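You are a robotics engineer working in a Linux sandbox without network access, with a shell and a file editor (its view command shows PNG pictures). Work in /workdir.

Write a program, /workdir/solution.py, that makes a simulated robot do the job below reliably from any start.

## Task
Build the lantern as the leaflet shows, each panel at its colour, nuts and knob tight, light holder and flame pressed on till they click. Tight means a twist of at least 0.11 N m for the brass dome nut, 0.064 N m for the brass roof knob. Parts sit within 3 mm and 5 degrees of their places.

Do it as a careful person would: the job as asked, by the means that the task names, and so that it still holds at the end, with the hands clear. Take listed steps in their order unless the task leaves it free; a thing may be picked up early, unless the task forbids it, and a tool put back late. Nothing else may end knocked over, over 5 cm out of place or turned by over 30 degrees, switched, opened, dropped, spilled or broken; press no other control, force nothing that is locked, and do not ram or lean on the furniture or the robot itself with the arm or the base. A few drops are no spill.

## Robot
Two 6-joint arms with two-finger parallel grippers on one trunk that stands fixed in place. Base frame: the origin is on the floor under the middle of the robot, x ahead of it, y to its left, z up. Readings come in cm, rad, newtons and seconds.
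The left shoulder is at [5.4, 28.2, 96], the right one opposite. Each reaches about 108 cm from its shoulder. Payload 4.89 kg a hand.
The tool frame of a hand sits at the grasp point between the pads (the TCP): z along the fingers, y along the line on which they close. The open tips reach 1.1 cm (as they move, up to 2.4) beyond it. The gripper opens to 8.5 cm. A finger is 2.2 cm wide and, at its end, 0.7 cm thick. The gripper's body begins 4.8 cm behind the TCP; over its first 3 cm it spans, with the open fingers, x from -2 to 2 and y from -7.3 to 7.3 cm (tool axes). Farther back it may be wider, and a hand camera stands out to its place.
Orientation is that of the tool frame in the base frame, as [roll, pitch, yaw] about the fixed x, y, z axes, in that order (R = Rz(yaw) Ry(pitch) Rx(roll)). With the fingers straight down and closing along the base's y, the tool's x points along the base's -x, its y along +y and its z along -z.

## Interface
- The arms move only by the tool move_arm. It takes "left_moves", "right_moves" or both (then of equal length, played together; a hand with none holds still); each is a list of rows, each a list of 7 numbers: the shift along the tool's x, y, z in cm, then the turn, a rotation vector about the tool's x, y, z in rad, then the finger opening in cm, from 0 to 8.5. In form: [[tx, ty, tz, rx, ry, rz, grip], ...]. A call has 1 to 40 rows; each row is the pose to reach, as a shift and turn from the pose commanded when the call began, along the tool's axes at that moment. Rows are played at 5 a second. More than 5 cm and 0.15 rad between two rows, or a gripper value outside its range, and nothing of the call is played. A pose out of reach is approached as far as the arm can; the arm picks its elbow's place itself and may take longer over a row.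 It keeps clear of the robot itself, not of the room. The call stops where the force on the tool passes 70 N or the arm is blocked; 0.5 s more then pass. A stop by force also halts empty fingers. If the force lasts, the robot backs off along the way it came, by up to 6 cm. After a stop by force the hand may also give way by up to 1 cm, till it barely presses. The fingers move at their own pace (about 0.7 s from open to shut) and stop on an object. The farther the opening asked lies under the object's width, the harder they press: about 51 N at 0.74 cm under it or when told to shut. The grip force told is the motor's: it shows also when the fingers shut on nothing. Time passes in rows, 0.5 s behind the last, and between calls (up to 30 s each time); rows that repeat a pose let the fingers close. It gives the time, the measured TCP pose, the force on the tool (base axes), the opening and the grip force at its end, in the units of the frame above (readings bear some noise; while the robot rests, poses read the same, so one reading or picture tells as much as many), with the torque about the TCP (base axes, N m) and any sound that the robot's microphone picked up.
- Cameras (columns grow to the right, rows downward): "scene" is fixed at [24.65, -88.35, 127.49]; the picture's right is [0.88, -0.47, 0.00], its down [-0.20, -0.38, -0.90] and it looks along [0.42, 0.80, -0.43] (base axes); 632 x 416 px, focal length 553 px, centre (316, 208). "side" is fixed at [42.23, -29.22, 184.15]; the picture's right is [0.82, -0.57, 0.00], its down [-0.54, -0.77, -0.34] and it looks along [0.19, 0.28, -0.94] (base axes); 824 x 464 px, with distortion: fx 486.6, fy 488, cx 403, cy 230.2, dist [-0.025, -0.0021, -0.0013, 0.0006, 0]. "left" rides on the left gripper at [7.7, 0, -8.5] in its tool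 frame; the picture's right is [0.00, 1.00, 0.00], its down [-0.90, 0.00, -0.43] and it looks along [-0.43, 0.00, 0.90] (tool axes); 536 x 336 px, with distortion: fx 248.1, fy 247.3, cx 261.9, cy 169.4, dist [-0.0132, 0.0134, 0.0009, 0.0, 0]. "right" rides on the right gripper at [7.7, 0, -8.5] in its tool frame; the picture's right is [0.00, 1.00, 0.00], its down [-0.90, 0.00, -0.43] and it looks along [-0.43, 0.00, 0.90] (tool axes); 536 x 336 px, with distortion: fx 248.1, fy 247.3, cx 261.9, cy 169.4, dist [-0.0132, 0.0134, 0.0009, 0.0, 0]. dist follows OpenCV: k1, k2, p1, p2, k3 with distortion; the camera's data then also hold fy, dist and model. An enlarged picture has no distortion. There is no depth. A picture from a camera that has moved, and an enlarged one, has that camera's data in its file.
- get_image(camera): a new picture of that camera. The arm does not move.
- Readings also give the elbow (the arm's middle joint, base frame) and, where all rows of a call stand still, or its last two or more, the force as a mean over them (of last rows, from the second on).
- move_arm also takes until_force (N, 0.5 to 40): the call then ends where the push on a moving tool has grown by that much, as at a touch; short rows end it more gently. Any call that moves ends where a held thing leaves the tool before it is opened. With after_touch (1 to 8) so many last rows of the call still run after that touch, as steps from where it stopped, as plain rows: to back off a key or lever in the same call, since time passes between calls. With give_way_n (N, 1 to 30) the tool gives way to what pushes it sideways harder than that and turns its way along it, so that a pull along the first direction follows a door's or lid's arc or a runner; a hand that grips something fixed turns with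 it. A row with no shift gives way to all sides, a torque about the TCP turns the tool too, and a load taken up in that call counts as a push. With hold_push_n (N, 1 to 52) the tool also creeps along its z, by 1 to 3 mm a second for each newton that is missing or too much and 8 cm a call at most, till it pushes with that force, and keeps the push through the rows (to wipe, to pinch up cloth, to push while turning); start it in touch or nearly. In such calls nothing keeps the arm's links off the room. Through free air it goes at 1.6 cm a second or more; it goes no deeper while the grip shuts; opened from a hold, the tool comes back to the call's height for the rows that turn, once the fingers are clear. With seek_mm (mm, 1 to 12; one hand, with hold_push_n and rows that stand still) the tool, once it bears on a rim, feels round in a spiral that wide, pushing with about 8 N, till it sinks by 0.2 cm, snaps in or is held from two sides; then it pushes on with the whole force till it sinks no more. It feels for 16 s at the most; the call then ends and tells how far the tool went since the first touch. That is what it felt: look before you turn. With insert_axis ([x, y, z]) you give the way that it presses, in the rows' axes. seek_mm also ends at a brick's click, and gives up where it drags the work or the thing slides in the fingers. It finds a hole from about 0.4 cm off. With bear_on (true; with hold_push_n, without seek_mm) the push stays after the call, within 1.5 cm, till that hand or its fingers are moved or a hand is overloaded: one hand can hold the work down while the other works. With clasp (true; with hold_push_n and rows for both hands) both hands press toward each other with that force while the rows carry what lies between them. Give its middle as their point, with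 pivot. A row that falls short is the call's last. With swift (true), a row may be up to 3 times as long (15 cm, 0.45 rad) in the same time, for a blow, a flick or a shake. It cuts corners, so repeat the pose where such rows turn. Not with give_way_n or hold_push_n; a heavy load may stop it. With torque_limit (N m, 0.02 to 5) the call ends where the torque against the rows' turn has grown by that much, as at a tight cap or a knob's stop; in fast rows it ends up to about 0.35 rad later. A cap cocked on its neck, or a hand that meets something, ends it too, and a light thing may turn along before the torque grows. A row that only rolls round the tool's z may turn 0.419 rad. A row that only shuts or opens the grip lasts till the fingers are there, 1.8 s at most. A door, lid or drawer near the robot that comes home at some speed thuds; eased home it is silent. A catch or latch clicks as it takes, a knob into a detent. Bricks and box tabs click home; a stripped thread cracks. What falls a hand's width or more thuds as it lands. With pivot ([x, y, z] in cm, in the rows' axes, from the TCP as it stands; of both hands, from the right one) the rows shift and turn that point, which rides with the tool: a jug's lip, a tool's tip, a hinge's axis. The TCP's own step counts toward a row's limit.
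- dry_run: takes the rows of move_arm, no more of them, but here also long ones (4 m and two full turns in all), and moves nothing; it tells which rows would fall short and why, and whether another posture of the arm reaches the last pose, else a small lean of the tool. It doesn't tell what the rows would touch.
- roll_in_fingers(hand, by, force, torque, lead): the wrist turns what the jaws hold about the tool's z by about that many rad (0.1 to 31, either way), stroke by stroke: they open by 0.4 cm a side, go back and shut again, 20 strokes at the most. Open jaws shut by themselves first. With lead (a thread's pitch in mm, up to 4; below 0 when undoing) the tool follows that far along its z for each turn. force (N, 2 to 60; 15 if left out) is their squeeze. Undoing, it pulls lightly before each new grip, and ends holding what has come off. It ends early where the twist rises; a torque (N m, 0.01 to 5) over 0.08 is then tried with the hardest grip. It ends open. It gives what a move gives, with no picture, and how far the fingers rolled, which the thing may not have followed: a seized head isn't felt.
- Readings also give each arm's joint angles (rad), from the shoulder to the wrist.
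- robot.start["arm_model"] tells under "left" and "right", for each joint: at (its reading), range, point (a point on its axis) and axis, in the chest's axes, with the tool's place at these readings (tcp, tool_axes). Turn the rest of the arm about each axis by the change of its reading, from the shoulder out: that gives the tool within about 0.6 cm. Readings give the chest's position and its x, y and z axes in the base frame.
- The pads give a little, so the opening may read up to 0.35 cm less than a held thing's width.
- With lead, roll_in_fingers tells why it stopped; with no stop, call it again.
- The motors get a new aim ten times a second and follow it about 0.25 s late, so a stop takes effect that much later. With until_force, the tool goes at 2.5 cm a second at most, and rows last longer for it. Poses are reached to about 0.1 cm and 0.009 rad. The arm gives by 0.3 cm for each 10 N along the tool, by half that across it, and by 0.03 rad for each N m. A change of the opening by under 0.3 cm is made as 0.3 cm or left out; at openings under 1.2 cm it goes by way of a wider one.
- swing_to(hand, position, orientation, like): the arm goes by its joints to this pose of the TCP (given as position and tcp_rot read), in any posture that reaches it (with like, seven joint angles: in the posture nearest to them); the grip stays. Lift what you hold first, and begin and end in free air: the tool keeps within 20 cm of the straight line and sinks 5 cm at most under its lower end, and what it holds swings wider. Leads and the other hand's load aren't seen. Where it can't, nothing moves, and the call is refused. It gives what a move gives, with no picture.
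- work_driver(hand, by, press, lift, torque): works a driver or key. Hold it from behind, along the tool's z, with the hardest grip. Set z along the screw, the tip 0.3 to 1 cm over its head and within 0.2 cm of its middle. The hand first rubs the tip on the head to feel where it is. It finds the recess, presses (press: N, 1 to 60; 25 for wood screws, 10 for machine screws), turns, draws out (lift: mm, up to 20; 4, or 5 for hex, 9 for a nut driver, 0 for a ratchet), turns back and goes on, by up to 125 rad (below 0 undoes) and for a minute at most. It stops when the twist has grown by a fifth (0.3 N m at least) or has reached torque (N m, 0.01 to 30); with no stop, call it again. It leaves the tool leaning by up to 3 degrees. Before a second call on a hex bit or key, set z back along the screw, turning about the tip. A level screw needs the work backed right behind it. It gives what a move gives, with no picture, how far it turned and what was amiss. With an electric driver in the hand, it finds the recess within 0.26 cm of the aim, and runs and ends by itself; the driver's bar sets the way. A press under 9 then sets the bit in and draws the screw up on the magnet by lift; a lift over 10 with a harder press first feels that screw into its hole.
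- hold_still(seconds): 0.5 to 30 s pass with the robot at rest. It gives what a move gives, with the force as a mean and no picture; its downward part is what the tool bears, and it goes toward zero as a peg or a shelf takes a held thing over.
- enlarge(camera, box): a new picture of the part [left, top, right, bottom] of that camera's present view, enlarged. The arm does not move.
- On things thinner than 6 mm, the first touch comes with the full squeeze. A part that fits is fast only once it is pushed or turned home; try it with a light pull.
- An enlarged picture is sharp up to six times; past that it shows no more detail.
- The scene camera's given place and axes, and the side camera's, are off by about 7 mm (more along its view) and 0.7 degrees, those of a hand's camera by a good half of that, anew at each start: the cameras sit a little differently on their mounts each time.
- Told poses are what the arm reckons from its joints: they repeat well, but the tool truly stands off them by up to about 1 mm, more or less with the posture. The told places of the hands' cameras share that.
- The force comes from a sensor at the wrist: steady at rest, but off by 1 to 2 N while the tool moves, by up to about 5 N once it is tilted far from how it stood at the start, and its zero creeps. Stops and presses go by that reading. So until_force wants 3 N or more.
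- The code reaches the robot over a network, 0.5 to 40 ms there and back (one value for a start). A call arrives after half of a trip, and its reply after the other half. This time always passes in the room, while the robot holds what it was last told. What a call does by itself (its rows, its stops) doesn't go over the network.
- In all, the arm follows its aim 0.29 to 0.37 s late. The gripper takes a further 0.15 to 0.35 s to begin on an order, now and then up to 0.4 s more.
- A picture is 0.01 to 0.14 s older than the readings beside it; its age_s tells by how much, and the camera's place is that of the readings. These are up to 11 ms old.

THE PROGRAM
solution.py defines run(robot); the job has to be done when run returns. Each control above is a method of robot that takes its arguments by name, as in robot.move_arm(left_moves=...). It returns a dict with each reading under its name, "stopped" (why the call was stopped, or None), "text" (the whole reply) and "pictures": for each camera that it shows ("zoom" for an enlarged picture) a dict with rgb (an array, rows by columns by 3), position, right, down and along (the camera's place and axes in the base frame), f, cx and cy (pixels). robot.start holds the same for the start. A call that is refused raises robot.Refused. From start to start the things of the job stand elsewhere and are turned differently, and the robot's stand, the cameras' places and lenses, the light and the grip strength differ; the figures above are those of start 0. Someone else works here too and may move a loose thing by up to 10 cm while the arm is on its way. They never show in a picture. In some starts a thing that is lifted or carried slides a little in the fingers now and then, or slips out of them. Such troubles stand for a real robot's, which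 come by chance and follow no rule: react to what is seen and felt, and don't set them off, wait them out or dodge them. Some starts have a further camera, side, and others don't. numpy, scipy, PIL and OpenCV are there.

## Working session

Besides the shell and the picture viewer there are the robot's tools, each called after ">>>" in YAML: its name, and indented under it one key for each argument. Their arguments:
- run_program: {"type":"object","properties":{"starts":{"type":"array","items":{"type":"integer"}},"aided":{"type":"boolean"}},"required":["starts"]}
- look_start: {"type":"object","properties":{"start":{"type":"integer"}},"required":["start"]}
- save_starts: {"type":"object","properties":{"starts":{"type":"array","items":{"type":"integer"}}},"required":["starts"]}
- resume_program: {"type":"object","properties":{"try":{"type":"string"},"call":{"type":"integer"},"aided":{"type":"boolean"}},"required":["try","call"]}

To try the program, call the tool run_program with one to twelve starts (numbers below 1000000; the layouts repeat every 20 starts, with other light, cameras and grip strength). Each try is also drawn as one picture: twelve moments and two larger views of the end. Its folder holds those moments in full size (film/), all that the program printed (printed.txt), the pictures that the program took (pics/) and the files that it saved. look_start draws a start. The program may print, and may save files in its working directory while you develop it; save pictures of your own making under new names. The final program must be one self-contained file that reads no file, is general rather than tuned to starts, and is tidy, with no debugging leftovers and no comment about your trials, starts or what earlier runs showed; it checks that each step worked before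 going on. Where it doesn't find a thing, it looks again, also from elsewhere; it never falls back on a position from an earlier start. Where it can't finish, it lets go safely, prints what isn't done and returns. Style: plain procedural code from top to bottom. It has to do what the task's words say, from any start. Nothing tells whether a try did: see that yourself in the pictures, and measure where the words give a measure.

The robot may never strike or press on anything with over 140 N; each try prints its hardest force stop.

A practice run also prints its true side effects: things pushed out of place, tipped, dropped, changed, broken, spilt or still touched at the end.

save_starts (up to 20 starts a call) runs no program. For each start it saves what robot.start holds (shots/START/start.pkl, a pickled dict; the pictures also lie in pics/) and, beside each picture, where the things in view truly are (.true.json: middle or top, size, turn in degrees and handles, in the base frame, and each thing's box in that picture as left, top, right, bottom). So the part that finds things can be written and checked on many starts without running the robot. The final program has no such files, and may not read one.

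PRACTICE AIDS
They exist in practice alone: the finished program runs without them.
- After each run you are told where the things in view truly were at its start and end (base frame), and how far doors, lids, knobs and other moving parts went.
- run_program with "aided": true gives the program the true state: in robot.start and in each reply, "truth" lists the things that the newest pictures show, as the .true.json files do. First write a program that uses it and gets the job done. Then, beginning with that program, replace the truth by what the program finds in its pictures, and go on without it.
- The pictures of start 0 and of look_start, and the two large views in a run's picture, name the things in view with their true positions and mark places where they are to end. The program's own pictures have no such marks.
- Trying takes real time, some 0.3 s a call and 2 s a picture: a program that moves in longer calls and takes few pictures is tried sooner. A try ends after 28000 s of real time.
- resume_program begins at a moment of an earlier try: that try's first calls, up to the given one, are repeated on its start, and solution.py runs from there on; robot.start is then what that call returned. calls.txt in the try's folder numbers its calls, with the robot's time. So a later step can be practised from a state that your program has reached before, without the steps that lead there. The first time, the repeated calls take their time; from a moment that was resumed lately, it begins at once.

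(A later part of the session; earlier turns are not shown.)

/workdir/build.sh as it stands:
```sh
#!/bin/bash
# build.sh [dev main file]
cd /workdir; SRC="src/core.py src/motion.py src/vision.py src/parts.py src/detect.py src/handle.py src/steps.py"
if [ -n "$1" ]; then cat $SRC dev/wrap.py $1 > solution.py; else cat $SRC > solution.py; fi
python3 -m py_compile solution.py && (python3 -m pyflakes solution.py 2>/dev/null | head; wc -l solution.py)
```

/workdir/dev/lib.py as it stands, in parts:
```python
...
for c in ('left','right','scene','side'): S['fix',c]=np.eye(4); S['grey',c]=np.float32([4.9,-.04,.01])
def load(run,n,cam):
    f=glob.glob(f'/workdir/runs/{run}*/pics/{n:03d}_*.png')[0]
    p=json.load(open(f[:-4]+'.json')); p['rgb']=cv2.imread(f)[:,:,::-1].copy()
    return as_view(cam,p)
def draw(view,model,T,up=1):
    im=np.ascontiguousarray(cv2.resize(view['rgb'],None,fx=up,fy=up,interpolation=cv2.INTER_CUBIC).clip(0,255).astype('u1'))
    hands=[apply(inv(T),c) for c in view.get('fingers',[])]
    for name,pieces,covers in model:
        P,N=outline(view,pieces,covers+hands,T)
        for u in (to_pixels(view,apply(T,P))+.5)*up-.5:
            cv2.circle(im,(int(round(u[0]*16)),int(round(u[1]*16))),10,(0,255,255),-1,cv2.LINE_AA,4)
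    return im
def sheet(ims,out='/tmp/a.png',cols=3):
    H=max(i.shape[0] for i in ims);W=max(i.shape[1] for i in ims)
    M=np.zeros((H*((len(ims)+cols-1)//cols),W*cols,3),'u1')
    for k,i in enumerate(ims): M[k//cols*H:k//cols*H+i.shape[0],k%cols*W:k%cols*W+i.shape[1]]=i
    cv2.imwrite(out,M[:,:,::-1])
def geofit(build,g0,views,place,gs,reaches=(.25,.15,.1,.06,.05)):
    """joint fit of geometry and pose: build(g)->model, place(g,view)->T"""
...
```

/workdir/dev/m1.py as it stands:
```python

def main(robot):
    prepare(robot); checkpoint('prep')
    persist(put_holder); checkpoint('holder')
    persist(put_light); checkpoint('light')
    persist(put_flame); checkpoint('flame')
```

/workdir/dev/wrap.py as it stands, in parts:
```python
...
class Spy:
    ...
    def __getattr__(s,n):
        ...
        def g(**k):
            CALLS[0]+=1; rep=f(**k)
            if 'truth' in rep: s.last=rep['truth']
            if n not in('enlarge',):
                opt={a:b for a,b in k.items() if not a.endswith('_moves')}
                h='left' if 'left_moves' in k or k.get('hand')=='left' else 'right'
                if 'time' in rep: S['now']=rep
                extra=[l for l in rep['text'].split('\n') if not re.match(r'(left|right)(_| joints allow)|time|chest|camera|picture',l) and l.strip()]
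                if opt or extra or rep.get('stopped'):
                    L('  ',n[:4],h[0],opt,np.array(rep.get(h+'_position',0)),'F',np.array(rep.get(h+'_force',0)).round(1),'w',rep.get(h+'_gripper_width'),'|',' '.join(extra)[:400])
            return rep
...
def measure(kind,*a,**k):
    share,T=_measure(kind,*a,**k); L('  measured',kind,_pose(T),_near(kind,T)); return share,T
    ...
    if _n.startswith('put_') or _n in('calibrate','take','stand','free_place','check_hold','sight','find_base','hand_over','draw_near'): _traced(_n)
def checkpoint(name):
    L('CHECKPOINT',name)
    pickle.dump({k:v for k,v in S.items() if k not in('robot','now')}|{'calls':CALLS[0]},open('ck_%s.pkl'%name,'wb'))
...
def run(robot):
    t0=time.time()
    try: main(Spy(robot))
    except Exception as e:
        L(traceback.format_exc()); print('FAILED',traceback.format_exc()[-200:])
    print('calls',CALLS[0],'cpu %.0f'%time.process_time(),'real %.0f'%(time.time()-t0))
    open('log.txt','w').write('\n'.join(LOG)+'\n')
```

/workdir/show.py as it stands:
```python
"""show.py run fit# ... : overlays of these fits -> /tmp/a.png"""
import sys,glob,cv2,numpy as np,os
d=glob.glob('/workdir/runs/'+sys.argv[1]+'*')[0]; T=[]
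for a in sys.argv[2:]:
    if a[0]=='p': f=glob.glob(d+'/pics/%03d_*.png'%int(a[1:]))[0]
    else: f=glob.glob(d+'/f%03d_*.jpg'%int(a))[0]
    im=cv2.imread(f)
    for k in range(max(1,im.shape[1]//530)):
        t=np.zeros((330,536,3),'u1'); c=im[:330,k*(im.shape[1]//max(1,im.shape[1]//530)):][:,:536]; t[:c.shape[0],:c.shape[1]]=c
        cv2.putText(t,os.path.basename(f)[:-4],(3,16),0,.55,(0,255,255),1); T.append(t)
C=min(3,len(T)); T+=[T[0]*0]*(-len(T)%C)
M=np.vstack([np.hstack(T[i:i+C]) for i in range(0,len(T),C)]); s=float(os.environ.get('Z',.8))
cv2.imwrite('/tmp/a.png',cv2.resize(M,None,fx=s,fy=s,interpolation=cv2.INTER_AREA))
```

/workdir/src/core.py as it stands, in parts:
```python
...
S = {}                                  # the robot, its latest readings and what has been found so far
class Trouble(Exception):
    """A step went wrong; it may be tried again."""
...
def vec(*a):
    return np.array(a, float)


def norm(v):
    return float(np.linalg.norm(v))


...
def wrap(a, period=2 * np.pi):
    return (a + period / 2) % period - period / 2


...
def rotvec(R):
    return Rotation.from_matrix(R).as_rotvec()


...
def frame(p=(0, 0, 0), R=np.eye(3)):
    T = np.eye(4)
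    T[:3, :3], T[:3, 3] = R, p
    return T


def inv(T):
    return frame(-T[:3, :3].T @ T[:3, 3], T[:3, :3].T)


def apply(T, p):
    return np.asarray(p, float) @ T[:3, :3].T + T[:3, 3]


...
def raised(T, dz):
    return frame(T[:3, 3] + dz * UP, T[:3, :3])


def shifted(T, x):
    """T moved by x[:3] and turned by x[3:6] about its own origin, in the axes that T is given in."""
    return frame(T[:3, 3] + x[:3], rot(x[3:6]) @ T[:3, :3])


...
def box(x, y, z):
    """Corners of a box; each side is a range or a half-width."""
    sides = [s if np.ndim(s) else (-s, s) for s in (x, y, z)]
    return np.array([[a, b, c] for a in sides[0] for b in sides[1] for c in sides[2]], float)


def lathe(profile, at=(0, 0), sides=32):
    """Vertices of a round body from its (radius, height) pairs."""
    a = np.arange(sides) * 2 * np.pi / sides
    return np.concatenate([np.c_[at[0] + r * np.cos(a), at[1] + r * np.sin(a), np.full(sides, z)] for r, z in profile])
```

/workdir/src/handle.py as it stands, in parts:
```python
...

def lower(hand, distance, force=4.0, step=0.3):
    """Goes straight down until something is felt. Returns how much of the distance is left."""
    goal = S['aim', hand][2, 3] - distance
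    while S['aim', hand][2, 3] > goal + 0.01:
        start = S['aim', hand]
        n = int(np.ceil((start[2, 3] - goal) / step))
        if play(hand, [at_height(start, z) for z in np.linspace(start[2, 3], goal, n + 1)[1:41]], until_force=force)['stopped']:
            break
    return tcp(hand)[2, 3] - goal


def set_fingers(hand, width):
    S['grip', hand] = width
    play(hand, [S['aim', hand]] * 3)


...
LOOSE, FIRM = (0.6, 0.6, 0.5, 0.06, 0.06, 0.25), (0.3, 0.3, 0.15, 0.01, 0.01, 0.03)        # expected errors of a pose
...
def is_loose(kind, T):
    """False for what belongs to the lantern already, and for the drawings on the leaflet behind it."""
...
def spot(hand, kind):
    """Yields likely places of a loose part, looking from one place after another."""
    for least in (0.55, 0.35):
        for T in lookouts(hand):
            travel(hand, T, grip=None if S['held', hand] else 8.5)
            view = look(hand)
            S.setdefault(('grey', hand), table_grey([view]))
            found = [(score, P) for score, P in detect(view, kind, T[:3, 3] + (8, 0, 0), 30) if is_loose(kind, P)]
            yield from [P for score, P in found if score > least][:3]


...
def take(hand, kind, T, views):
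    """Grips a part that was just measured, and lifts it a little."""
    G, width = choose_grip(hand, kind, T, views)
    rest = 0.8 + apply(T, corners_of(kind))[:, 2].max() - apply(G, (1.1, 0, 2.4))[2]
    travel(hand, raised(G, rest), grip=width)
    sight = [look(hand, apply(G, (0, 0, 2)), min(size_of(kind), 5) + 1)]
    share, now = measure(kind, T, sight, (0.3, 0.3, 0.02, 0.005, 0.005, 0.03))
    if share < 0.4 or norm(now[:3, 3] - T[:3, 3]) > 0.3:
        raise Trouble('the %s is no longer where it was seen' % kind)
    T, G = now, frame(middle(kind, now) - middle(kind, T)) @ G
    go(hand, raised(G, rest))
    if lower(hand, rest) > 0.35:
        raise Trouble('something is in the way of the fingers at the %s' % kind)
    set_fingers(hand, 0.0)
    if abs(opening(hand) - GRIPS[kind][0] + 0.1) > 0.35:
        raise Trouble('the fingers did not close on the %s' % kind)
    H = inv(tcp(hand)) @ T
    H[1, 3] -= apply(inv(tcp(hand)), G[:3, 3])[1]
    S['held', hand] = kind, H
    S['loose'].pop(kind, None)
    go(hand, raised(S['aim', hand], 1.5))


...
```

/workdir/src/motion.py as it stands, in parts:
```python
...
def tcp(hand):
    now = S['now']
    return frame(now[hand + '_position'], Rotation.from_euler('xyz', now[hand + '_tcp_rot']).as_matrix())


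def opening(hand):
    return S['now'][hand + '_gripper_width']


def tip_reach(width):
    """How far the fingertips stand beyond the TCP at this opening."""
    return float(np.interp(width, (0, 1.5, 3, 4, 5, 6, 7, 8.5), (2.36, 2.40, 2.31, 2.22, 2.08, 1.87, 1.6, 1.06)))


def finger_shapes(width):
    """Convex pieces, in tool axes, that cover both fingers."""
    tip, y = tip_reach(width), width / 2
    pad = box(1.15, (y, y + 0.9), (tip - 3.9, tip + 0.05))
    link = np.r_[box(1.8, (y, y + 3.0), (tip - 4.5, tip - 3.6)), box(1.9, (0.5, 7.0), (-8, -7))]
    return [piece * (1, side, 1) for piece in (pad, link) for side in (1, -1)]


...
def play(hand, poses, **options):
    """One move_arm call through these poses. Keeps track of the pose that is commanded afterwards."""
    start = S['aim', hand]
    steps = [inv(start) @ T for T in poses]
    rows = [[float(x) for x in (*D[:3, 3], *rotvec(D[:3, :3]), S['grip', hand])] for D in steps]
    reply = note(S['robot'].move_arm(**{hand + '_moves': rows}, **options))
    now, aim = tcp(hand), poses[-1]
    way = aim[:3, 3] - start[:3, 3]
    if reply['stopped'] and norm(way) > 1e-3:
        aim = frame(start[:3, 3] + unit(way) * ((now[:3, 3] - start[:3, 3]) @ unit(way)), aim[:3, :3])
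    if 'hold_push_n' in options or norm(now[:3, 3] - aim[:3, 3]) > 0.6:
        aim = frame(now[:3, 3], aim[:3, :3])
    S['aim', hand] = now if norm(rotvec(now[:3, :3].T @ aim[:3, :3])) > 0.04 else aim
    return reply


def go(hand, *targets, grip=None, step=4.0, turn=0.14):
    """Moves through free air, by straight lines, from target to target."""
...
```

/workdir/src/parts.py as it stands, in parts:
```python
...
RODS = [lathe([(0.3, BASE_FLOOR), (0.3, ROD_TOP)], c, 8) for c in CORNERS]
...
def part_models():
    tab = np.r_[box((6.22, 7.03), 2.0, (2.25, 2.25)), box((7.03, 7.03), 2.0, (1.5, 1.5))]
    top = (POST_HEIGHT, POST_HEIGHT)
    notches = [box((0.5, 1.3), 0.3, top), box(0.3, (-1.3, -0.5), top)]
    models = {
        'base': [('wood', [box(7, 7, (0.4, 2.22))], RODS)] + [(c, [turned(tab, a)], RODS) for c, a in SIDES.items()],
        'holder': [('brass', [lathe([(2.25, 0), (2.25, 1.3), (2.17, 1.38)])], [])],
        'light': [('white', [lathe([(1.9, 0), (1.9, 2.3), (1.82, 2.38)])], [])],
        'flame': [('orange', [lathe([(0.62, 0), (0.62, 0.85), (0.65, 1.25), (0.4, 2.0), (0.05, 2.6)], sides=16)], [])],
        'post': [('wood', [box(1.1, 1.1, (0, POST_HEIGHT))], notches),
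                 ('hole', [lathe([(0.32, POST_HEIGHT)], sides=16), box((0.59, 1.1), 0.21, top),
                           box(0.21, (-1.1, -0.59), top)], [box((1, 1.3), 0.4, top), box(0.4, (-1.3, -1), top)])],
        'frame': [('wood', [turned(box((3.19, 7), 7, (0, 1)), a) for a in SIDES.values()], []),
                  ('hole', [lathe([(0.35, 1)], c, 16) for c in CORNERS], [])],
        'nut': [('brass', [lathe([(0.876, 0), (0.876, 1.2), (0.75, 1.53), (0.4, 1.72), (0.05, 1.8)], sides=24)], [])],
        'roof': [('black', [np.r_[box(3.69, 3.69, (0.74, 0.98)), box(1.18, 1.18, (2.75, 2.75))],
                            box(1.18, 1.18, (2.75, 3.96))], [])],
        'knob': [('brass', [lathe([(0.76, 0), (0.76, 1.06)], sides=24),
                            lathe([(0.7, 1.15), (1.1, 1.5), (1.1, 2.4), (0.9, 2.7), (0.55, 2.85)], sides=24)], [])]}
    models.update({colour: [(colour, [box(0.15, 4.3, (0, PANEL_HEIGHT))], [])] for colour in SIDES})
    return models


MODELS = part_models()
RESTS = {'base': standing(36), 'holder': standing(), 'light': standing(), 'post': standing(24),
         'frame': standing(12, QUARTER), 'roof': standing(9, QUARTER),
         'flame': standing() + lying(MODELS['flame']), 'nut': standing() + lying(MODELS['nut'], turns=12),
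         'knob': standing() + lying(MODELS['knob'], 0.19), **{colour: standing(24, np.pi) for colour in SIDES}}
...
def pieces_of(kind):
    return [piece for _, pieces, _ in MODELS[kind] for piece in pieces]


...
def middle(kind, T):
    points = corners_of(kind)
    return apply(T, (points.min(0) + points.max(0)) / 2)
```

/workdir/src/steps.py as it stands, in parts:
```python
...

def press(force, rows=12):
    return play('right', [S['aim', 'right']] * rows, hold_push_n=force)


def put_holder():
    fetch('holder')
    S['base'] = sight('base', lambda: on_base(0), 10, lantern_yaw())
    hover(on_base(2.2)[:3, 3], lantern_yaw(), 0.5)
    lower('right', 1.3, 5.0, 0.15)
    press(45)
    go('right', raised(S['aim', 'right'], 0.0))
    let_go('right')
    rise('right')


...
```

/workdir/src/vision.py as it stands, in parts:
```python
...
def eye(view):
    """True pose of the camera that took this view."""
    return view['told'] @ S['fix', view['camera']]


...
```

>>> run_program:
  starts: [0]
  aided: true

```text
start 0: the program ran to its end; ended at 251 s after 178 calls; force stops 0; side effects: none; picture: runs/008_start0/film.png
truly, at the start (base frame, cm): lantern base middle [74.2, -12.2, 81.9], turned -93.0 degrees; grooved corner post middle [64.6, 19.3, 80.6], turned -84.0 degrees; yellow sun panel middle [75.8, 30.4, 80.5], turned -84.0 degrees; grooved corner post middle [65.2, 12.3, 80.6], turned 6.0 degrees; green leaf panel middle [62.2, 29.1, 80.5], turned -84.0 degrees; grooved corner post middle [73.5, 20.1, 80.6], turned 96.0 degrees; blue wave panel middle [82.5, 31.1, 80.5], turned -84.0 degrees; grooved corner post middle [74.2, 13.2, 80.6], turned -84.0 degrees; pink heart panel middle [69.0, 29.7, 80.5], turned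 -84.0 degrees; battery tea light middle [69.5, -37.5, 76.1], turned -92.0 degrees; lantern top frame middle [81.4, -33.8, 76.1], turned -92.0 degrees; lantern roof middle [81.0, -48.3, 77.0], turned -92.0 degrees; brass dome nut middle [61.2, -21.6, 74.9], turned -169.0 degrees; brass dome nut middle [62.9, -33.3, 75.5], turned -92.0 degrees; brass dome nut middle [62.7, -38.3, 75.5], turned -92.0 degrees; brass dome nut middle [67.7, -43.1, 75.5], turned -150.0 degrees
truly, at the end (base frame, cm): lantern base middle [74.1, -12.1, 81.9], turned -93.0 degrees; grooved corner post middle [64.6, 19.3, 80.6], turned -84.0 degrees; yellow sun panel middle [75.8, 30.4, 80.5], turned -84.0 degrees; grooved corner post middle [65.2, 12.3, 80.6], turned 6.0 degrees; green leaf panel middle [62.2, 29.1, 80.5], turned -84.0 degrees; grooved corner post middle [73.5, 20.1, 80.6], turned 96.0 degrees; blue wave panel middle [82.5, 31.1, 80.5], turned -84.0 degrees; grooved corner post middle [74.2, 13.2, 80.6], turned -84.0 degrees; pink heart panel middle [69.0, 29.7, 80.5], turned -84.0 degrees; battery tea light middle [69.5, -37.4, 76.1], turned -92.0 degrees; lantern top frame middle [81.4, -33.8, 76.1], turned -92.0 degrees; lantern roof middle [81.0, -48.3, 77.0], turned -92.0 degrees; brass dome nut middle [61.2, -21.6, 74.9], turned -169.0 degrees; brass dome nut middle [62.9, -33.3, 75.5], turned -92.0 degrees; brass dome nut middle [62.7, -38.3, 75.5], turned -92.0 degrees; brass dome nut middle [67.7, -43.1, 75.5], turned -150.0 degrees
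FAILED   ~~^^^^^^^^^^^^^^^^^^^^^^
  File "solution.py", line 193, in go
    raise Trouble('the %s hand did not get where it was sent' % hand)
<run_path>.Trouble: the right hand did not get where it was sent

calls 178 cpu 10 real 277
```

```bash
cd /workdir && cut -c1-330 runs/008_start0/log.txt | tail -n +6 | head -90
```

```text
  15   26.4 put_holder
  17   29.8   detect holder 0.86(70,-29)
  21   36.4   fit#2 holder 2 share 0.53 [0.164, -0.108, -0.338, 0.016, 0.006, 0.005]
  21   36.4   measured holder [ 69.83 -29.56  74.26] yaw 0.3 tilt 1.0 
  21   36.4 take right holder
  24   39.2   fit#3 holder 1 share 0.48 [0.078, 0.094, 0.002, 0.0, -0.0, 0.0]
  24   39.2   measured holder [ 69.91 -29.47  74.26] yaw 0.3 tilt 1.0 
  26   42.6    move r {'until_force': 4.0} [ 69.92 -29.45  76.66] F [-0.3  0.4  0.4] w 5.93 | 
  28   45.5 sight base 10
  33   53.8   fit#4 base 2 share 0.85 [-0.024, -0.012, -0.01, -0.001, 0.002, -0.0]
  33   53.8   measured base [ 74.25 -12.28  73.98] yaw -3.1 tilt 0.1 TRUE [74.2, -12.2, 81.9] 0 z[74.0, 89.7] yaw -93.0
  33   53.8   -> sight [ 74.25 -12.28  73.98] yaw -3.1 tilt 0.0
  33   53.8 check_hold right
  34   53.8   fit#5 holder 1 share 0.87 [0.066, -0.017, -0.094, 0.002, -0.038, 0.001]
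  34   53.8   -> check_hold [ 0.04 -0.02  2.34] yaw -179.9 tilt 178.0
  37   58.1    move r {'until_force': 4.0} [ 74.28 -12.26  78.99] F [-0.1  0.5 -0.5] w 4.47 | 
  38   60.5    move r {'until_force': 5.0} [ 74.31 -12.2   78.04] F [ 0.4 -0.3  1. ] w 4.47 | stopped in row 9 (right hand): the force on the tool changed by as much as was asked; the commanded pose now lies on the row's line, as far along as the tool got
  39   63.6    move r {'hold_push_n': 45} [ 74.33 -12.22  77.9 ] F [-9.8 -5.9 42.8] w 4.47 | heard: snap
  42   68.8 !! put_holder the right hand did not get where it was sent
  45   72.8 put_holder
  47   75.2   detect holder 0.86(75,-11)
  49   77.0   detect holder 0.69(75,-11) 0.46(62,-90)
  51   79.1   detect holder 0.83(74,-11)
  53   81.6   detect holder 0.84(75,-12) 0.36(100,-18)
  55   83.8   detect holder 0.76(75,-13) 0.47(83,41) 0.44(78,31) 0.42(83,36) 0.38(79,37)
  57   86.9   detect holder 0.85(75,-11)
  59   88.6   detect holder 0.73(75,-11) 0.46(62,-90)
  65   98.7   detect holder 0.83(74,-11)
  67  101.2   detect holder 0.85(75,-12) 0.36(100,-18)
  69  103.4   detect holder 0.76(75,-13) 0.47(83,41) 0.43(78,31) 0.42(83,36) 0.38(79,37)
  70  105.2    move r {} [70.13 18.21 99.8 ] F [-0.6 -0.3 -0.3] w 8.53 | right hand out of reach, approached as far as the arm can: row 5 (row 5: joint 3 at its end (1 is at the shoulder); short by 1.4 cm and 0.052 rad)
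  70  105.2 !! put_holder the right hand did not get where it was sent
  72  107.8 put_holder
  74  111.8   detect holder 0.85(75,-11)
  76  113.5   detect holder 0.68(75,-11) 0.46(63,-90)
  78  115.6   detect holder 0.83(74,-11)
  80  118.2   detect holder 0.83(75,-12) 0.36(100,-18)
  82  120.3   detect holder 0.75(75,-13) 0.47(83,41) 0.43(78,31) 0.42(83,36) 0.38(79,37)
  84  123.5   detect holder 0.85(75,-11)
  86  125.2   detect holder 0.70(75,-11) 0.46(63,-90)
  92  135.1   detect holder 0.82(74,-11)
  94  137.6   detect holder 0.83(75,-12) 0.35(100,-18)
  96  139.8   detect holder 0.76(75,-13) 0.47(83,41) 0.43(78,31) 0.42(83,36) 0.38(79,37)
  97  141.6    move r {} [70.13 18.25 99.77] F [-0.5 -0.3 -0.2] w 8.53 | right hand out of reach, approached as far as the arm can: row 5 (row 5: joint 3 at its end (1 is at the shoulder); short by 1.4 cm and 0.052 rad)
  97  141.6 !! put_holder the right hand did not get where it was sent
  99  144.1 put_holder
 101  148.1   detect holder 0.85(75,-11)
 103  149.8   detect holder 0.72(75,-11) 0.49(62,-90)
 105  151.9   detect holder 0.84(74,-11)
 107  154.5   detect holder 0.85(75,-12) 0.35(100,-18)
 109  156.6   detect holder 0.75(75,-13) 0.47(83,41) 0.44(78,31) 0.41(83,36) 0.37(79,36)
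 111  159.7   detect holder 0.85(75,-11)
 113  161.5   detect holder 0.74(75,-11) 0.50(63,-90)
 119  171.4   detect holder 0.83(74,-11)
 121  173.9   detect holder 0.84(75,-12) 0.35(100,-18)
 123  176.1   detect holder 0.75(75,-13) 0.47(83,41) 0.43(78,31) 0.42(83,36) 0.38(79,37)
 124  178.2    move r {} [70.14 18.16 99.84] F [ 0.  -0.6  0. ] w 8.53 | right hand out of reach, approached as far as the arm can: row 5 (row 5: joint 3 at its end (1 is at the shoulder); short by 1.4 cm and 0.052 rad)
 124  178.2 !! put_holder the right hand did not get where it was sent
 126  180.7 put_holder
 128  184.7   detect holder 0.85(75,-11)
 130  186.4   detect holder 0.70(75,-11) 0.47(62,-90)
 132  188.5   detect holder 0.83(74,-11)
 134  191.1   detect holder 0.85(75,-12) 0.34(100,-18)
 136  193.2   detect holder 0.76(75,-13) 0.47(83,41) 0.44(79,31) 0.42(83,36) 0.38(79,37)
 138  196.3   detect holder 0.86(75,-11)
 140  198.1   detect holder 0.71(75,-11) 0.47(62,-90)
 146  208.0   detect holder 0.83(74,-11)
 148  210.5   detect holder 0.83(75,-12) 0.35(100,-18)
 150  212.7   detect holder 0.76(75,-13) 0.47(83,42) 0.44(78,31) 0.42(83,36) 0.38(79,37)
 151  214.4    move r {} [70.04 18.07 99.84] F [-0.1  0.  -0.3] w 8.53 | right hand out of reach, approached as far as the arm can: row 5 (row 5: joint 3 at its end (1 is at the shoulder); short by 1.8 cm and 0.052 rad)
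 151  214.4 !! put_holder the right hand did not get where it was sent
 153  216.9 put_holder
 155  220.9   detect holder 0.84(75,-11)
 157  222.7   detect holder 0.74(75,-11) 0.47(62,-90)
 159  224.8   detect holder 0.83(74,-11)
 161  227.3   detect holder 0.85(75,-12) 0.35(100,-18)
 163  229.5   detect holder 0.75(75,-13) 0.47(83,41) 0.43(78,31) 0.42(83,36) 0.38(79,36)
 165  232.6   detect holder 0.85(75,-11)
 167  234.4   detect holder 0.74(75,-11) 0.46(62,-90)
 173  244.3   detect holder 0.83(74,-11)
 175  246.8   detect holder 0.84(75,-12) 0.34(100,-18)
 177  249.0   detect holder 0.77(75,-13) 0.47(83,41) 0.43(78,31) 0.42(83,36) 0.38(79,37)
 178  250.9    move r {} [69.98 17.97 99.98] F [-0.3  0.2  0.1] w 8.53 | right hand out of reach, approached as far as the arm can: row 5 (row 5: joint 3 at its end (1 is at the shoulder); short by 1.7 cm and 0.052 rad)
 178  250.9 !! put_holder the right hand did not get where it was sent
 178  250.9 Traceback (most recent call last):
  File "solution.py", line 1079, in run
    try: main(Spy(robot))
         ~~~~^^^^^^^^^^^^
  File "solution.py", line 1087, in main
    persist(put_holder); checkpoint('holder')
```

```bash
cd /workdir && cat >> dev/lib.py <<'E'
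def ck(run,name='prep'):
    S.update(pickle.load(open(glob.glob(f'/workdir/runs/{run}*/ck_{name}.pkl')[0],'rb')))
def lv(run,n,cam='right',w=8.5):
    v=load(run,n,cam); v['tool']=v['told']@inv(S['mount',cam])
    v['fingers']=[apply(inv(eye(v))@v['tool'],p) for p in finger_shapes(w)]; return v
def crop(im,c,r,out=400):
    return cv2.warpAffine(im,np.array([[out/2/r,0,out/2-c[0]*out/2/r],[0,out/2/r,out/2-c[1]*out/2/r]]),(out,out),flags=cv2.INTER_CUBIC)
E
cat > /tmp/s.py <<'E'
exec(open('/workdir/dev/lib.py').read())
ck('008')
vs=[lv('008',19),lv('008',21),lv('008',24,w=5.9)]
T0=frame([69.87,-29.5,74.6])
def build(g): return [('brass',[lathe([(g[0],g[1])],sides=32)],[]),('hole',[lathe([(g[2],g[3])],sides=16)],[])]
place=lambda g,v:inv(eye(v))@shifted(T0,[g[0],g[1],0,0,0,0])
g=geofit(lambda g:build(g[2:]),[0,0,2.25,1.35,.42,.4],vs,place,np.array([.3,.3,.2,.3,.1,.3]),(.3,.2,.15,.1,.06)); print(g)
ims=[draw(v,build(g[2:]),place(g,v)) for v in vs]
ims.append(lv('008',34)['rgb'].astype('u1'))
vb=[lv('008',n) for n in (5,7,9,11,13,15)]
def base(g): return [('wood',[box(g[0],g[0],(g[1],g[2]))],RODS)]
place=lambda g,v:inv(eye(v))@S['base']
g=geofit(base,[7,.6,2.22],vb,place,np.array([.1,.4,.1]),(.3,.2,.15,.1,.06)); print(g)
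im=draw(vb[2],base(g),place(g,vb[2])); ims.append(cv2.resize(im[:166,130:398],None,fx=2,fy=2,interpolation=cv2.INTER_CUBIC))
im=draw(vb[3],base(g),place(g,vb[3])); ims.append(cv2.resize(im[:166,130:398],None,fx=2,fy=2,interpolation=cv2.INTER_CUBIC))
sheet(ims)
E
python3 /tmp/s.py
```

```text
Traceback (most recent call last):
  File "/tmp/s.py", line 3, in <module>
    vs=[lv('008',19),lv('008',21),lv('008',24,w=5.9)]
        ~~^^^^^^^^^^
  File "<string>", line 63, in lv
  File "<string>", line 8, in load
IndexError: list index out of range
```

```bash
cd /workdir && ls runs/008_start0/pics | head -30 | tr '\n' ' '; head -30 runs/008_start0/calls.txt | cut -c1-150; cat runs/008_start0/pics/*zoom.json | head -c 900
```

```text
000_left.json 000_left.png 000_right.json 000_right.png 000_scene.json 000_scene.png 000_side.json 000_side.png 003_zoom.json 003_zoom.png 006_zoom.json 006_zoom.png 008_zoom.json 008_zoom.png 011_zoom.json 011_zoom.png 013_zoom.json 013_zoom.png 016_zoom.json 016_zoom.png 018_zoom.json 018_zoom.png 021_zoom.json 021_zoom.png 023_zoom.json 023_zoom.png 026_zoom.json 026_zoom.png 029_zoom.json 029_zoom.png 1 1.7 s move_arm
2 3.4 s move_arm
3 3.4 s enlarge
4 12.1 s move_arm
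5 12.1 s enlarge
6 14.2 s move_arm
7 14.2 s enlarge
8 17.7 s move_arm
9 17.7 s enlarge
10 21.2 s move_arm
11 21.2 s enlarge
12 23.3 s move_arm
13 23.3 s enlarge
14 26.4 s move_arm
15 26.4 s enlarge
16 29.8 s move_arm
17 29.8 s enlarge
18 33.1 s move_arm
19 33.1 s enlarge
20 36.4 s move_arm
21 36.5 s enlarge
22 37.6 s move_arm
23 39.2 s move_arm
24 39.2 s enlarge
25 40.3 s move_arm
26 42.6 s move_arm
27 44.5 s move_arm
28 45.5 s move_arm
29 47.2 s move_arm
30 50.5 s move_arm
{"position": [54.29, -14.01, 118.48], "right": [0.0022, 1.0, 0.0004], "down": [0.9026, -0.0021, 0.4304], "along": [0.4304, -0.0006, -0.9026], "f": 243.4, "cx": 264.5, "cy": 167.5, "age_s": 0.114}{"position": [77.1, -19.54, 102.39], "right": [-0.9423, -0.3348, -0.0007], "down": [-0.3022, 0.85, 0.4315], "along": [-0.1439, 0.4069, -0.9021], "f": 434.5, "cx": 268.6, "cy": 240.9, "age_s": 0.127}{"position": [75.25, -30.52, 98.73], "right": [-0.9992, -0.0388, -0.0023], "down": [-0.0276, 0.6641, 0.7471], "along": [-0.0275, 0.7467, -0.6647], "f": 459.1, "cx": 267.7, "cy": 250.7, "age_s": 0.126}{"position": [56.57, -20.08, 98.15], "right": [-0.4015, 0.9158, -0.0025], "down": [0.569, 0.2516, 0.7829], "along": [0.7176, 0.3129, -0.6222], "f": 464.2, "cx": 268.7, "cy": 255.5, "age_s": 0.113}{"position": [61.69, 0.74, 98.76], "right": [0.7122, 0.702, -0.0004], "down": [0.4658, -0.4721, 0.7484], "along
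```

```bash
cd /workdir && cat > dev/picmap.py <<'E'
import glob
def picfile(run,n):
    d=glob.glob(f'/workdir/runs/{run}*')[0]
    c=[int(l.split()[0]) for l in open(d+'/calls.txt') if 'enlarge' in l]
    f=sorted(glob.glob(d+'/pics/*_zoom.png'),key=lambda x:int(x.split('/')[-1].split('_')[0]))
    return f[c.index(n)-len(c)]
E
python3 - <<'E'
p='/workdir/dev/lib.py'
s=open(p).read()
s=s.replace("    f=glob.glob(f'/workdir/runs/{run}*/pics/{n:03d}_*.png')[0]\n","    f=picfile(run,n) if run>'006' else glob.glob(f'/workdir/runs/{run}*/pics/{n:03d}_*.png')[0]\n")
s=s.replace("def load(","exec(open('/workdir/dev/picmap.py').read())\ndef load(")
open(p,'w').write(s)
p='/workdir/show.py'
s=open(p).read()
s=s.replace("f=glob.glob(d+'/pics/%03d_*.png'%int(a[1:]))[0]","f=picfile(sys.argv[1],int(a[1:]))").replace("d=glob","exec(open('/workdir/dev/picmap.py').read())\nd=glob",1)
open(p,'w').write(s)
E
python3 /tmp/s.py
```

```text
inl 0.73 med 0.122 mm
[-0.159 -0.032  2.269  1.288  0.48   0.322]
inl 0.62 med 0.16 mm
[7.    0.414 2.205]
```

View /tmp/a.png

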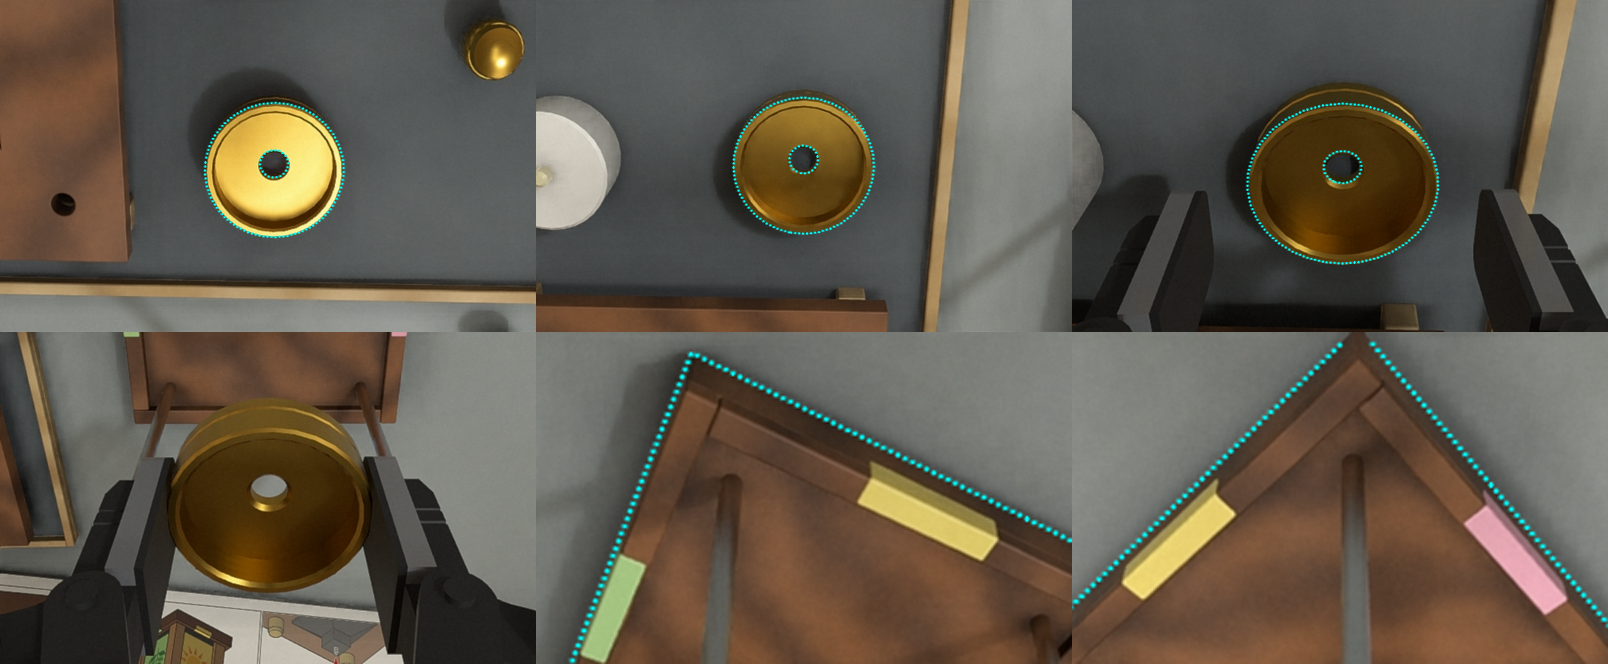

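```bash
cd /workdir && cat > dev/ed.py <<'E'
def sub(f,a,b,n=1):
    p='/workdir/'+(f if '/' in f else 'src/%s.py'%f); s=open(p).read()
    assert s.count(a)>=1,('missing',f,a[:70])
    assert n==0 or s.count(a)==n,('count',s.count(a),a[:70])
    open(p,'w').write(s.replace(a,b))
def redo(f,start,end,b):
    p='/workdir/'+(f if '/' in f else 'src/%s.py'%f); s=open(p).read()
    i=s.index(start); j=s.index(end,i+1) if end else len(s)
    open(p,'w').write(s[:i]+b+s[j:])
E
python3 - <<'E'
exec(open('/workdir/dev/ed.py').read())
sub('parts',"""[('brass', [lathe([(2.25, 0), (2.25, 1.3), (2.17, 1.38)])], [])],""","""[('brass', [lathe([(2.26, 1.3)])], []), ('hole', [lathe([(0.47, 0.3)], sides=16)], [])],""")
sub('parts',"""    return [piece for _, pieces, _ in MODELS[kind] for piece in pieces]""","""    return [piece for _, pieces, _ in MODELS[kind] for piece in pieces] + UNSEEN.get(kind, [])""")
sub('parts',"""MODELS = part_models()
""","""MODELS = part_models()
UNSEEN = {'holder': [lathe([(2.25, 0), (2.25, 1.38)])], 'roof': [box(3.1, 3.1, (0, 0.74)), lathe([(0.28, 3.96), (0.28, 4.85)], sides=8)],
          'light': [lathe([(0.25, 2.38), (0.25, 3.05)], sides=8)]}      # pieces whose outline is of no use
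""")
sub('motion',"""    if 'hold_push_n' in options or norm(now[:3, 3] - aim[:3, 3]) > 0.6:""","""    if norm(now[:3, 3] - aim[:3, 3]) > (0.15 if norm(force(hand)) < 2.5 and not options else 0.6):""")
sub('motion',"""def tip_reach(""","""def force(hand):
    return vec(*S['now'][hand + '_force'])


def tip_reach(""")
sub('handle',"def lower(hand, distance, force=4.0, step=0.3):","def lower(hand, distance, limit=4.0, step=0.3):")
sub('handle',"until_force=force)","until_force=limit)")
sub('handle',"def set_fingers(",'''def ease(hand):
    """Lifts the hand until it no longer presses."""
    for _ in range(4):
        if force(hand)[2] > 2.5:
            play(hand, [raised(S['aim', hand], 0.03 * force(hand)[2])] * 2)
    S['aim', hand] = frame(tcp(hand)[:3, 3], S['aim', hand][:3, :3])


def set_fingers(''')
sub('handle',"""    share, now = measure(kind, T, sight, (0.3, 0.3, 0.02, 0.005, 0.005, 0.03))
    if share < 0.4 or norm(now[:3, 3] - T[:3, 3]) > 0.3:
        raise Trouble('the %s is no longer where it was seen' % kind)
""","""    share, now = measure(kind, T, sight, FIRM)
    if share < 0.4 or norm(now[:3, 3] - T[:3, 3]) > 0.4:
        raise Trouble('the %s is no longer where it was seen' % kind)
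    now = measure(kind, now, views + sight * 2, FIRM, (0.2, 0.15, 0.08, 0.05))[1]
""")
sub('handle',"""if is_loose(kind, P)]""","""if is_loose(kind, P)
                     and norm((middle(kind, P) - S['shoulder', hand])[:2]) < 98]""")
redo('steps','def press(','def put_holder','''def press(push):
    """Pushes down, and tells whether something clicked."""
    reply = play('right', [S['aim', 'right']] * 12, hold_push_n=push)
    ease('right')
    return 'heard' in reply['text']


''')
sub('steps',"    go('right', raised(S['aim', 'right'], 0.0))\n","")
sub('dev/wrap.py',"def checkpoint(name):","""_play=play; RES=[]
def play(hand,poses,**o):
    a=S['aim',hand]; r=_play(hand,poses,**o); n=tcp(hand)
    RES.append('%4d %s n%-2d move %s err mm %s rot mrad %s F %s w %.2f %s'%(CALLS[0],hand[0],len(poses),poses[-1][:3,3]-a[:3,3],10*(n[:3,3]-poses[-1][:3,3]),(1000*rotvec(n[:3,:3]@poses[-1][:3,:3].T)).round(),force(hand).round(1),opening(hand),o or ''))
    return r
def checkpoint(name):""")
sub('dev/wrap.py',"    open('log.txt','w')","    open('res.txt','w').write('\\n'.join(RES)+'\\n')\n    open('log.txt','w')")
sub('dev/wrap.py',"' '.join(extra)[:400])","re.sub(r' \\(\\w+ hand\\): the force on the tool changed.*?tool got',' TOUCH',' '.join(extra))[:400])")
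E
./build.sh dev/m1.py
```

```text
1113 solution.py
```

>>> run_program:
  starts: [0]
  aided: true

```text
start 0: the program ran to its end; ended at 137 s after 94 calls; force stops 0; side effects: ln light broken; ln light is still touched; picture: runs/009_start0/film.png
truly, at the start (base frame, cm): lantern base middle [74.2, -12.2, 81.9], turned -93.0 degrees; grooved corner post middle [64.6, 19.3, 80.6], turned -84.0 degrees; yellow sun panel middle [75.8, 30.4, 80.5], turned -84.0 degrees; grooved corner post middle [65.2, 12.3, 80.6], turned 6.0 degrees; green leaf panel middle [62.2, 29.1, 80.5], turned -84.0 degrees; grooved corner post middle [73.5, 20.1, 80.6], turned 96.0 degrees; blue wave panel middle [82.5, 31.1, 80.5], turned -84.0 degrees; grooved corner post middle [74.2, 13.2, 80.6], turned -84.0 degrees; pink heart panel middle [69.0, 29.7, 80.5], turned -84.0 degrees; battery tea light middle [69.5, -37.5, 76.1], turned -92.0 degrees; lantern top frame middle [81.4, -33.8, 76.1], turned -92.0 degrees; lantern roof middle [81.0, -48.3, 77.0], turned -92.0 degrees; brass dome nut middle [61.2, -21.6, 74.9], turned -169.0 degrees; brass dome nut middle [62.9, -33.3, 75.5], turned -92.0 degrees; brass dome nut middle [62.7, -38.3, 75.5], turned -92.0 degrees; brass dome nut middle [67.7, -43.1, 75.5], turned -150.0 degrees
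truly, at the end (base frame, cm): lantern base middle [74.2, -12.2, 81.9], turned -93.0 degrees; grooved corner post middle [64.6, 19.3, 80.6], turned -84.0 degrees; yellow sun panel middle [75.8, 30.4, 80.5], turned -84.0 degrees; grooved corner post middle [65.2, 12.3, 80.6], turned 6.0 degrees; green leaf panel middle [62.2, 29.1, 80.5], turned -84.0 degrees; grooved corner post middle [73.5, 20.1, 80.6], turned 96.0 degrees; blue wave panel middle [82.5, 31.1, 80.5], turned -84.0 degrees; grooved corner post middle [74.2, 13.2, 80.6], turned -84.0 degrees; pink heart panel middle [69.0, 29.7, 80.5], turned -84.0 degrees; battery tea light middle [74.2, -12.2, 92.4], turned -101.0 degrees; lantern top frame middle [81.4, -33.8, 76.1], turned -92.0 degrees; lantern roof middle [81.0, -48.3, 77.0], turned -92.0 degrees; brass dome nut middle [61.2, -21.6, 74.9], turned -169.0 degrees; brass dome nut middle [62.9, -33.3, 75.5], turned -92.0 degrees; brass dome nut middle [62.7, -38.3, 75.5], turned -92.0 degrees; brass dome nut middle [67.7, -43.1, 75.5], turned -150.0 degrees
FAILED ^^^^^^
  File "solution.py", line 874, in check_hold
    raise Trouble('the %s does not sit in the fingers as it should' % kind)
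<run_path>.Trouble: the light does not sit in the fingers as it should

calls 94 cpu 7 real 165
```

```bash
cd /workdir && cut -c1-250 runs/009_start0/log.txt | tail -n +6 | head -80
```

```text
  15   25.6 put_holder
  17   29.0   detect holder 0.73(70,-29)
  21   35.6   fit#2 holder 2 share 0.79 [0.009, -0.055, 0.165, 0.024, 0.01, -0.02]
  21   35.6   measured holder [ 69.69 -29.5   74.77] yaw -1.1 tilt 1.5 
  21   35.6 take right holder
  24   38.4   fit#3 holder 1 share 0.76 [0.039, -0.045, -0.098, -0.001, -0.001, 0.001]
  24   38.4   measured holder [ 69.73 -29.55  74.67] yaw -1.1 tilt 1.4 
  24   38.4   fit#4 holder 4 share 0.76 [-0.036, 0.009, 0.033, -0.005, -0.004, 0.001]
  24   38.4   measured holder [ 69.69 -29.54  74.7 ] yaw -1.0 tilt 1.1 
  26   41.8    move r {'until_force': 4.0} [ 69.7  -29.47  77.11] F [-0.1  0.   0.2] w 5.93 | 
  28   44.7 sight base 10
  33   52.7   fit#5 base 2 share 0.81 [0.009, 0.01, 0.017, -0.002, 0.004, 0.0]
  33   52.7   measured base [ 74.29 -12.26  74.05] yaw -3.0 tilt 0.2 TRUE [74.2, -12.2, 81.9] 0 z[74.0, 89.7] yaw -93.0
  33   52.7   -> sight [ 74.29 -12.26  74.05] yaw -3.0 tilt 0.0
  33   52.7 check_hold right
  34   52.7   fit#6 holder 1 share 0.58 [-0.038, -0.031, 0.014, -0.0, 0.038, -0.0]
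  34   52.7   -> check_hold [ 0.   -0.02  2.42] yaw -180.0 tilt 177.3
  37   57.0    move r {'until_force': 4.0} [ 74.3  -12.21  79.11] F [-0.6 -0.1 -0.5] w 4.47 | 
  38   59.1    move r {'until_force': 5.0} [ 74.3  -12.22  78.43] F [-0.2  0.   0. ] w 4.47 | stopped in row 7 TOUCH
  39   62.1    move r {'hold_push_n': 45} [ 74.31 -12.22  78.19] F [-13.2  -4.9  43.8] w 4.47 | heard: snap
  45   69.7 CHECKPOINT holder
  45   69.7 put_light
  47   72.1   detect light 0.81(70,-37) 0.51(97,-33) 0.51(101,-22) 0.51(70,-75) 0.47(74,-2)
  51   78.8   fit#7 light 2 share 1.00 [-0.015, -0.081, 0.186, 0.005, -0.011, -0.021]
  51   78.8   measured light [ 69.49 -37.54  74.79] yaw -1.2 tilt 0.7 TRUE [69.5, -37.4, 76.1] 0 z[74.6, 77.7] yaw -92.0
  51   78.8 take right light
  54   82.2   fit#8 light 1 share 0.95 [0.01, 0.003, -0.085, -0.001, -0.001, -0.0]
  54   82.2   measured light [ 69.5  -37.53  74.7 ] yaw -1.2 tilt 0.8 TRUE [69.5, -37.4, 76.1] 0 z[74.6, 77.7] yaw -92.0
  54   82.2   fit#9 light 4 share 0.96 [-0.002, 0.001, 0.019, -0.002, -0.002, -0.001]
  54   82.2   measured light [ 69.5  -37.54  74.72] yaw -1.3 tilt 0.8 TRUE [69.5, -37.4, 76.1] 0 z[74.6, 77.7] yaw -92.0
  56   86.0    move r {'until_force': 4.0} [ 69.45 -37.52  78.15] F [-0.2  0.1  0.2] w 5.2 | 
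  58   88.9 sight holder 4
  63   96.9   fit#10 holder 2 share 0.71 [-0.017, 0.006, 0.247, 0.002, 0.002, -0.002]
  63   96.9   measured holder [ 74.27 -12.25  75.89] yaw -3.2 tilt 0.2 
  63   96.9   -> sight [ 74.27 -12.25  75.89] yaw -3.2 tilt 0.0
  63   96.9 check_hold right
  64   96.9   fit#11 light 1 share 0.22 [-0.03, 0.001, -0.016, -0.0, -0.006, 0.0]
  64   96.9 !! check_hold the light does not sit in the fingers as it should
  64   96.9 !! put_light the light does not sit in the fingers as it should
  65   98.3 put_light
  65   98.3 sight holder 4
  69  104.9   fit#12 holder 2 share 0.64 [-0.008, 0.006, 0.224, 0.002, 0.002, -0.002]
  69  104.9   measured holder [ 74.28 -12.25  75.87] yaw -3.1 tilt 0.2 
  69  104.9   -> sight [ 74.28 -12.25  75.87] yaw -3.1 tilt 0.0
  69  104.9 check_hold right
  70  104.9   fit#13 light 1 share 0.17 [-0.038, 0.003, -0.021, -0.0, -0.007, -0.0]
  70  104.9 !! check_hold the light does not sit in the fingers as it should
  70  104.9 !! put_light the light does not sit in the fingers as it should
  71  106.2 put_light
  71  106.2 sight holder 4
  75  112.8   fit#14 holder 2 share 0.51 [-0.015, -0.022, 0.207, -0.001, 0.001, 0.001]
  75  112.8   measured holder [ 74.27 -12.28  75.85] yaw -3.0 tilt 0.1 
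  75  112.8   -> sight [ 74.27 -12.28  75.85] yaw -3.0 tilt 0.0
  75  112.8 check_hold right
  76  112.8   fit#15 light 1 share 0.23 [-0.029, 0.002, -0.016, -0.0, -0.006, -0.0]
  76  112.8 !! check_hold the light does not sit in the fingers as it should
  76  112.8 !! put_light the light does not sit in the fingers as it should
  77  114.2 put_light
  77  114.2 sight holder 4
  81  120.7   fit#16 holder 2 share 0.74 [-0.02, 0.021, 0.3, 0.001, -0.001, -0.001]
  81  120.7   measured holder [ 74.27 -12.23  75.95] yaw -3.1 tilt 0.1 
  81  120.7   -> sight [ 74.27 -12.23  75.95] yaw -3.1 tilt 0.0
  81  120.7 check_hold right
  82  120.7   fit#17 light 1 share 0.24 [-0.031, 0.003, -0.016, -0.0, -0.007, 0.0]
  82  120.7 !! check_hold the light does not sit in the fingers as it should
  82  120.7 !! put_light the light does not sit in the fingers as it should
  83  122.1 put_light
  83  122.1 sight holder 4
  87  128.6   fit#18 holder 2 share 0.79 [-0.018, -0.001, 0.292, 0.003, 0.002, -0.003]
  87  128.6   measured holder [ 74.27 -12.26  75.94] yaw -3.2 tilt 0.2 
  87  128.6   -> sight [ 74.27 -12.26  75.94] yaw -3.2 tilt 0.0
  87  128.6 check_hold right
  88  128.6   fit#19 light 1 share 0.24 [-0.033, 0.004, -0.018, -0.0, -0.007, 0.0]
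  88  128.6 !! check_hold the light does not sit in the fingers as it should
  88  128.6 !! put_light the light does not sit in the fingers as it should
  89  130.0 put_light
  89  130.0 sight holder 4
  93  136.6   fit#20 holder 2 share 0.75 [-0.018, 0.014, 0.301, 0.002, -0.0, -0.001]
  93  136.6   measured holder [ 74.27 -12.24  75.95] yaw -3.1 tilt 0.1 
  93  136.6   -> sight [ 74.27 -12.24  75.95] yaw -3.1 tilt 0.0
```

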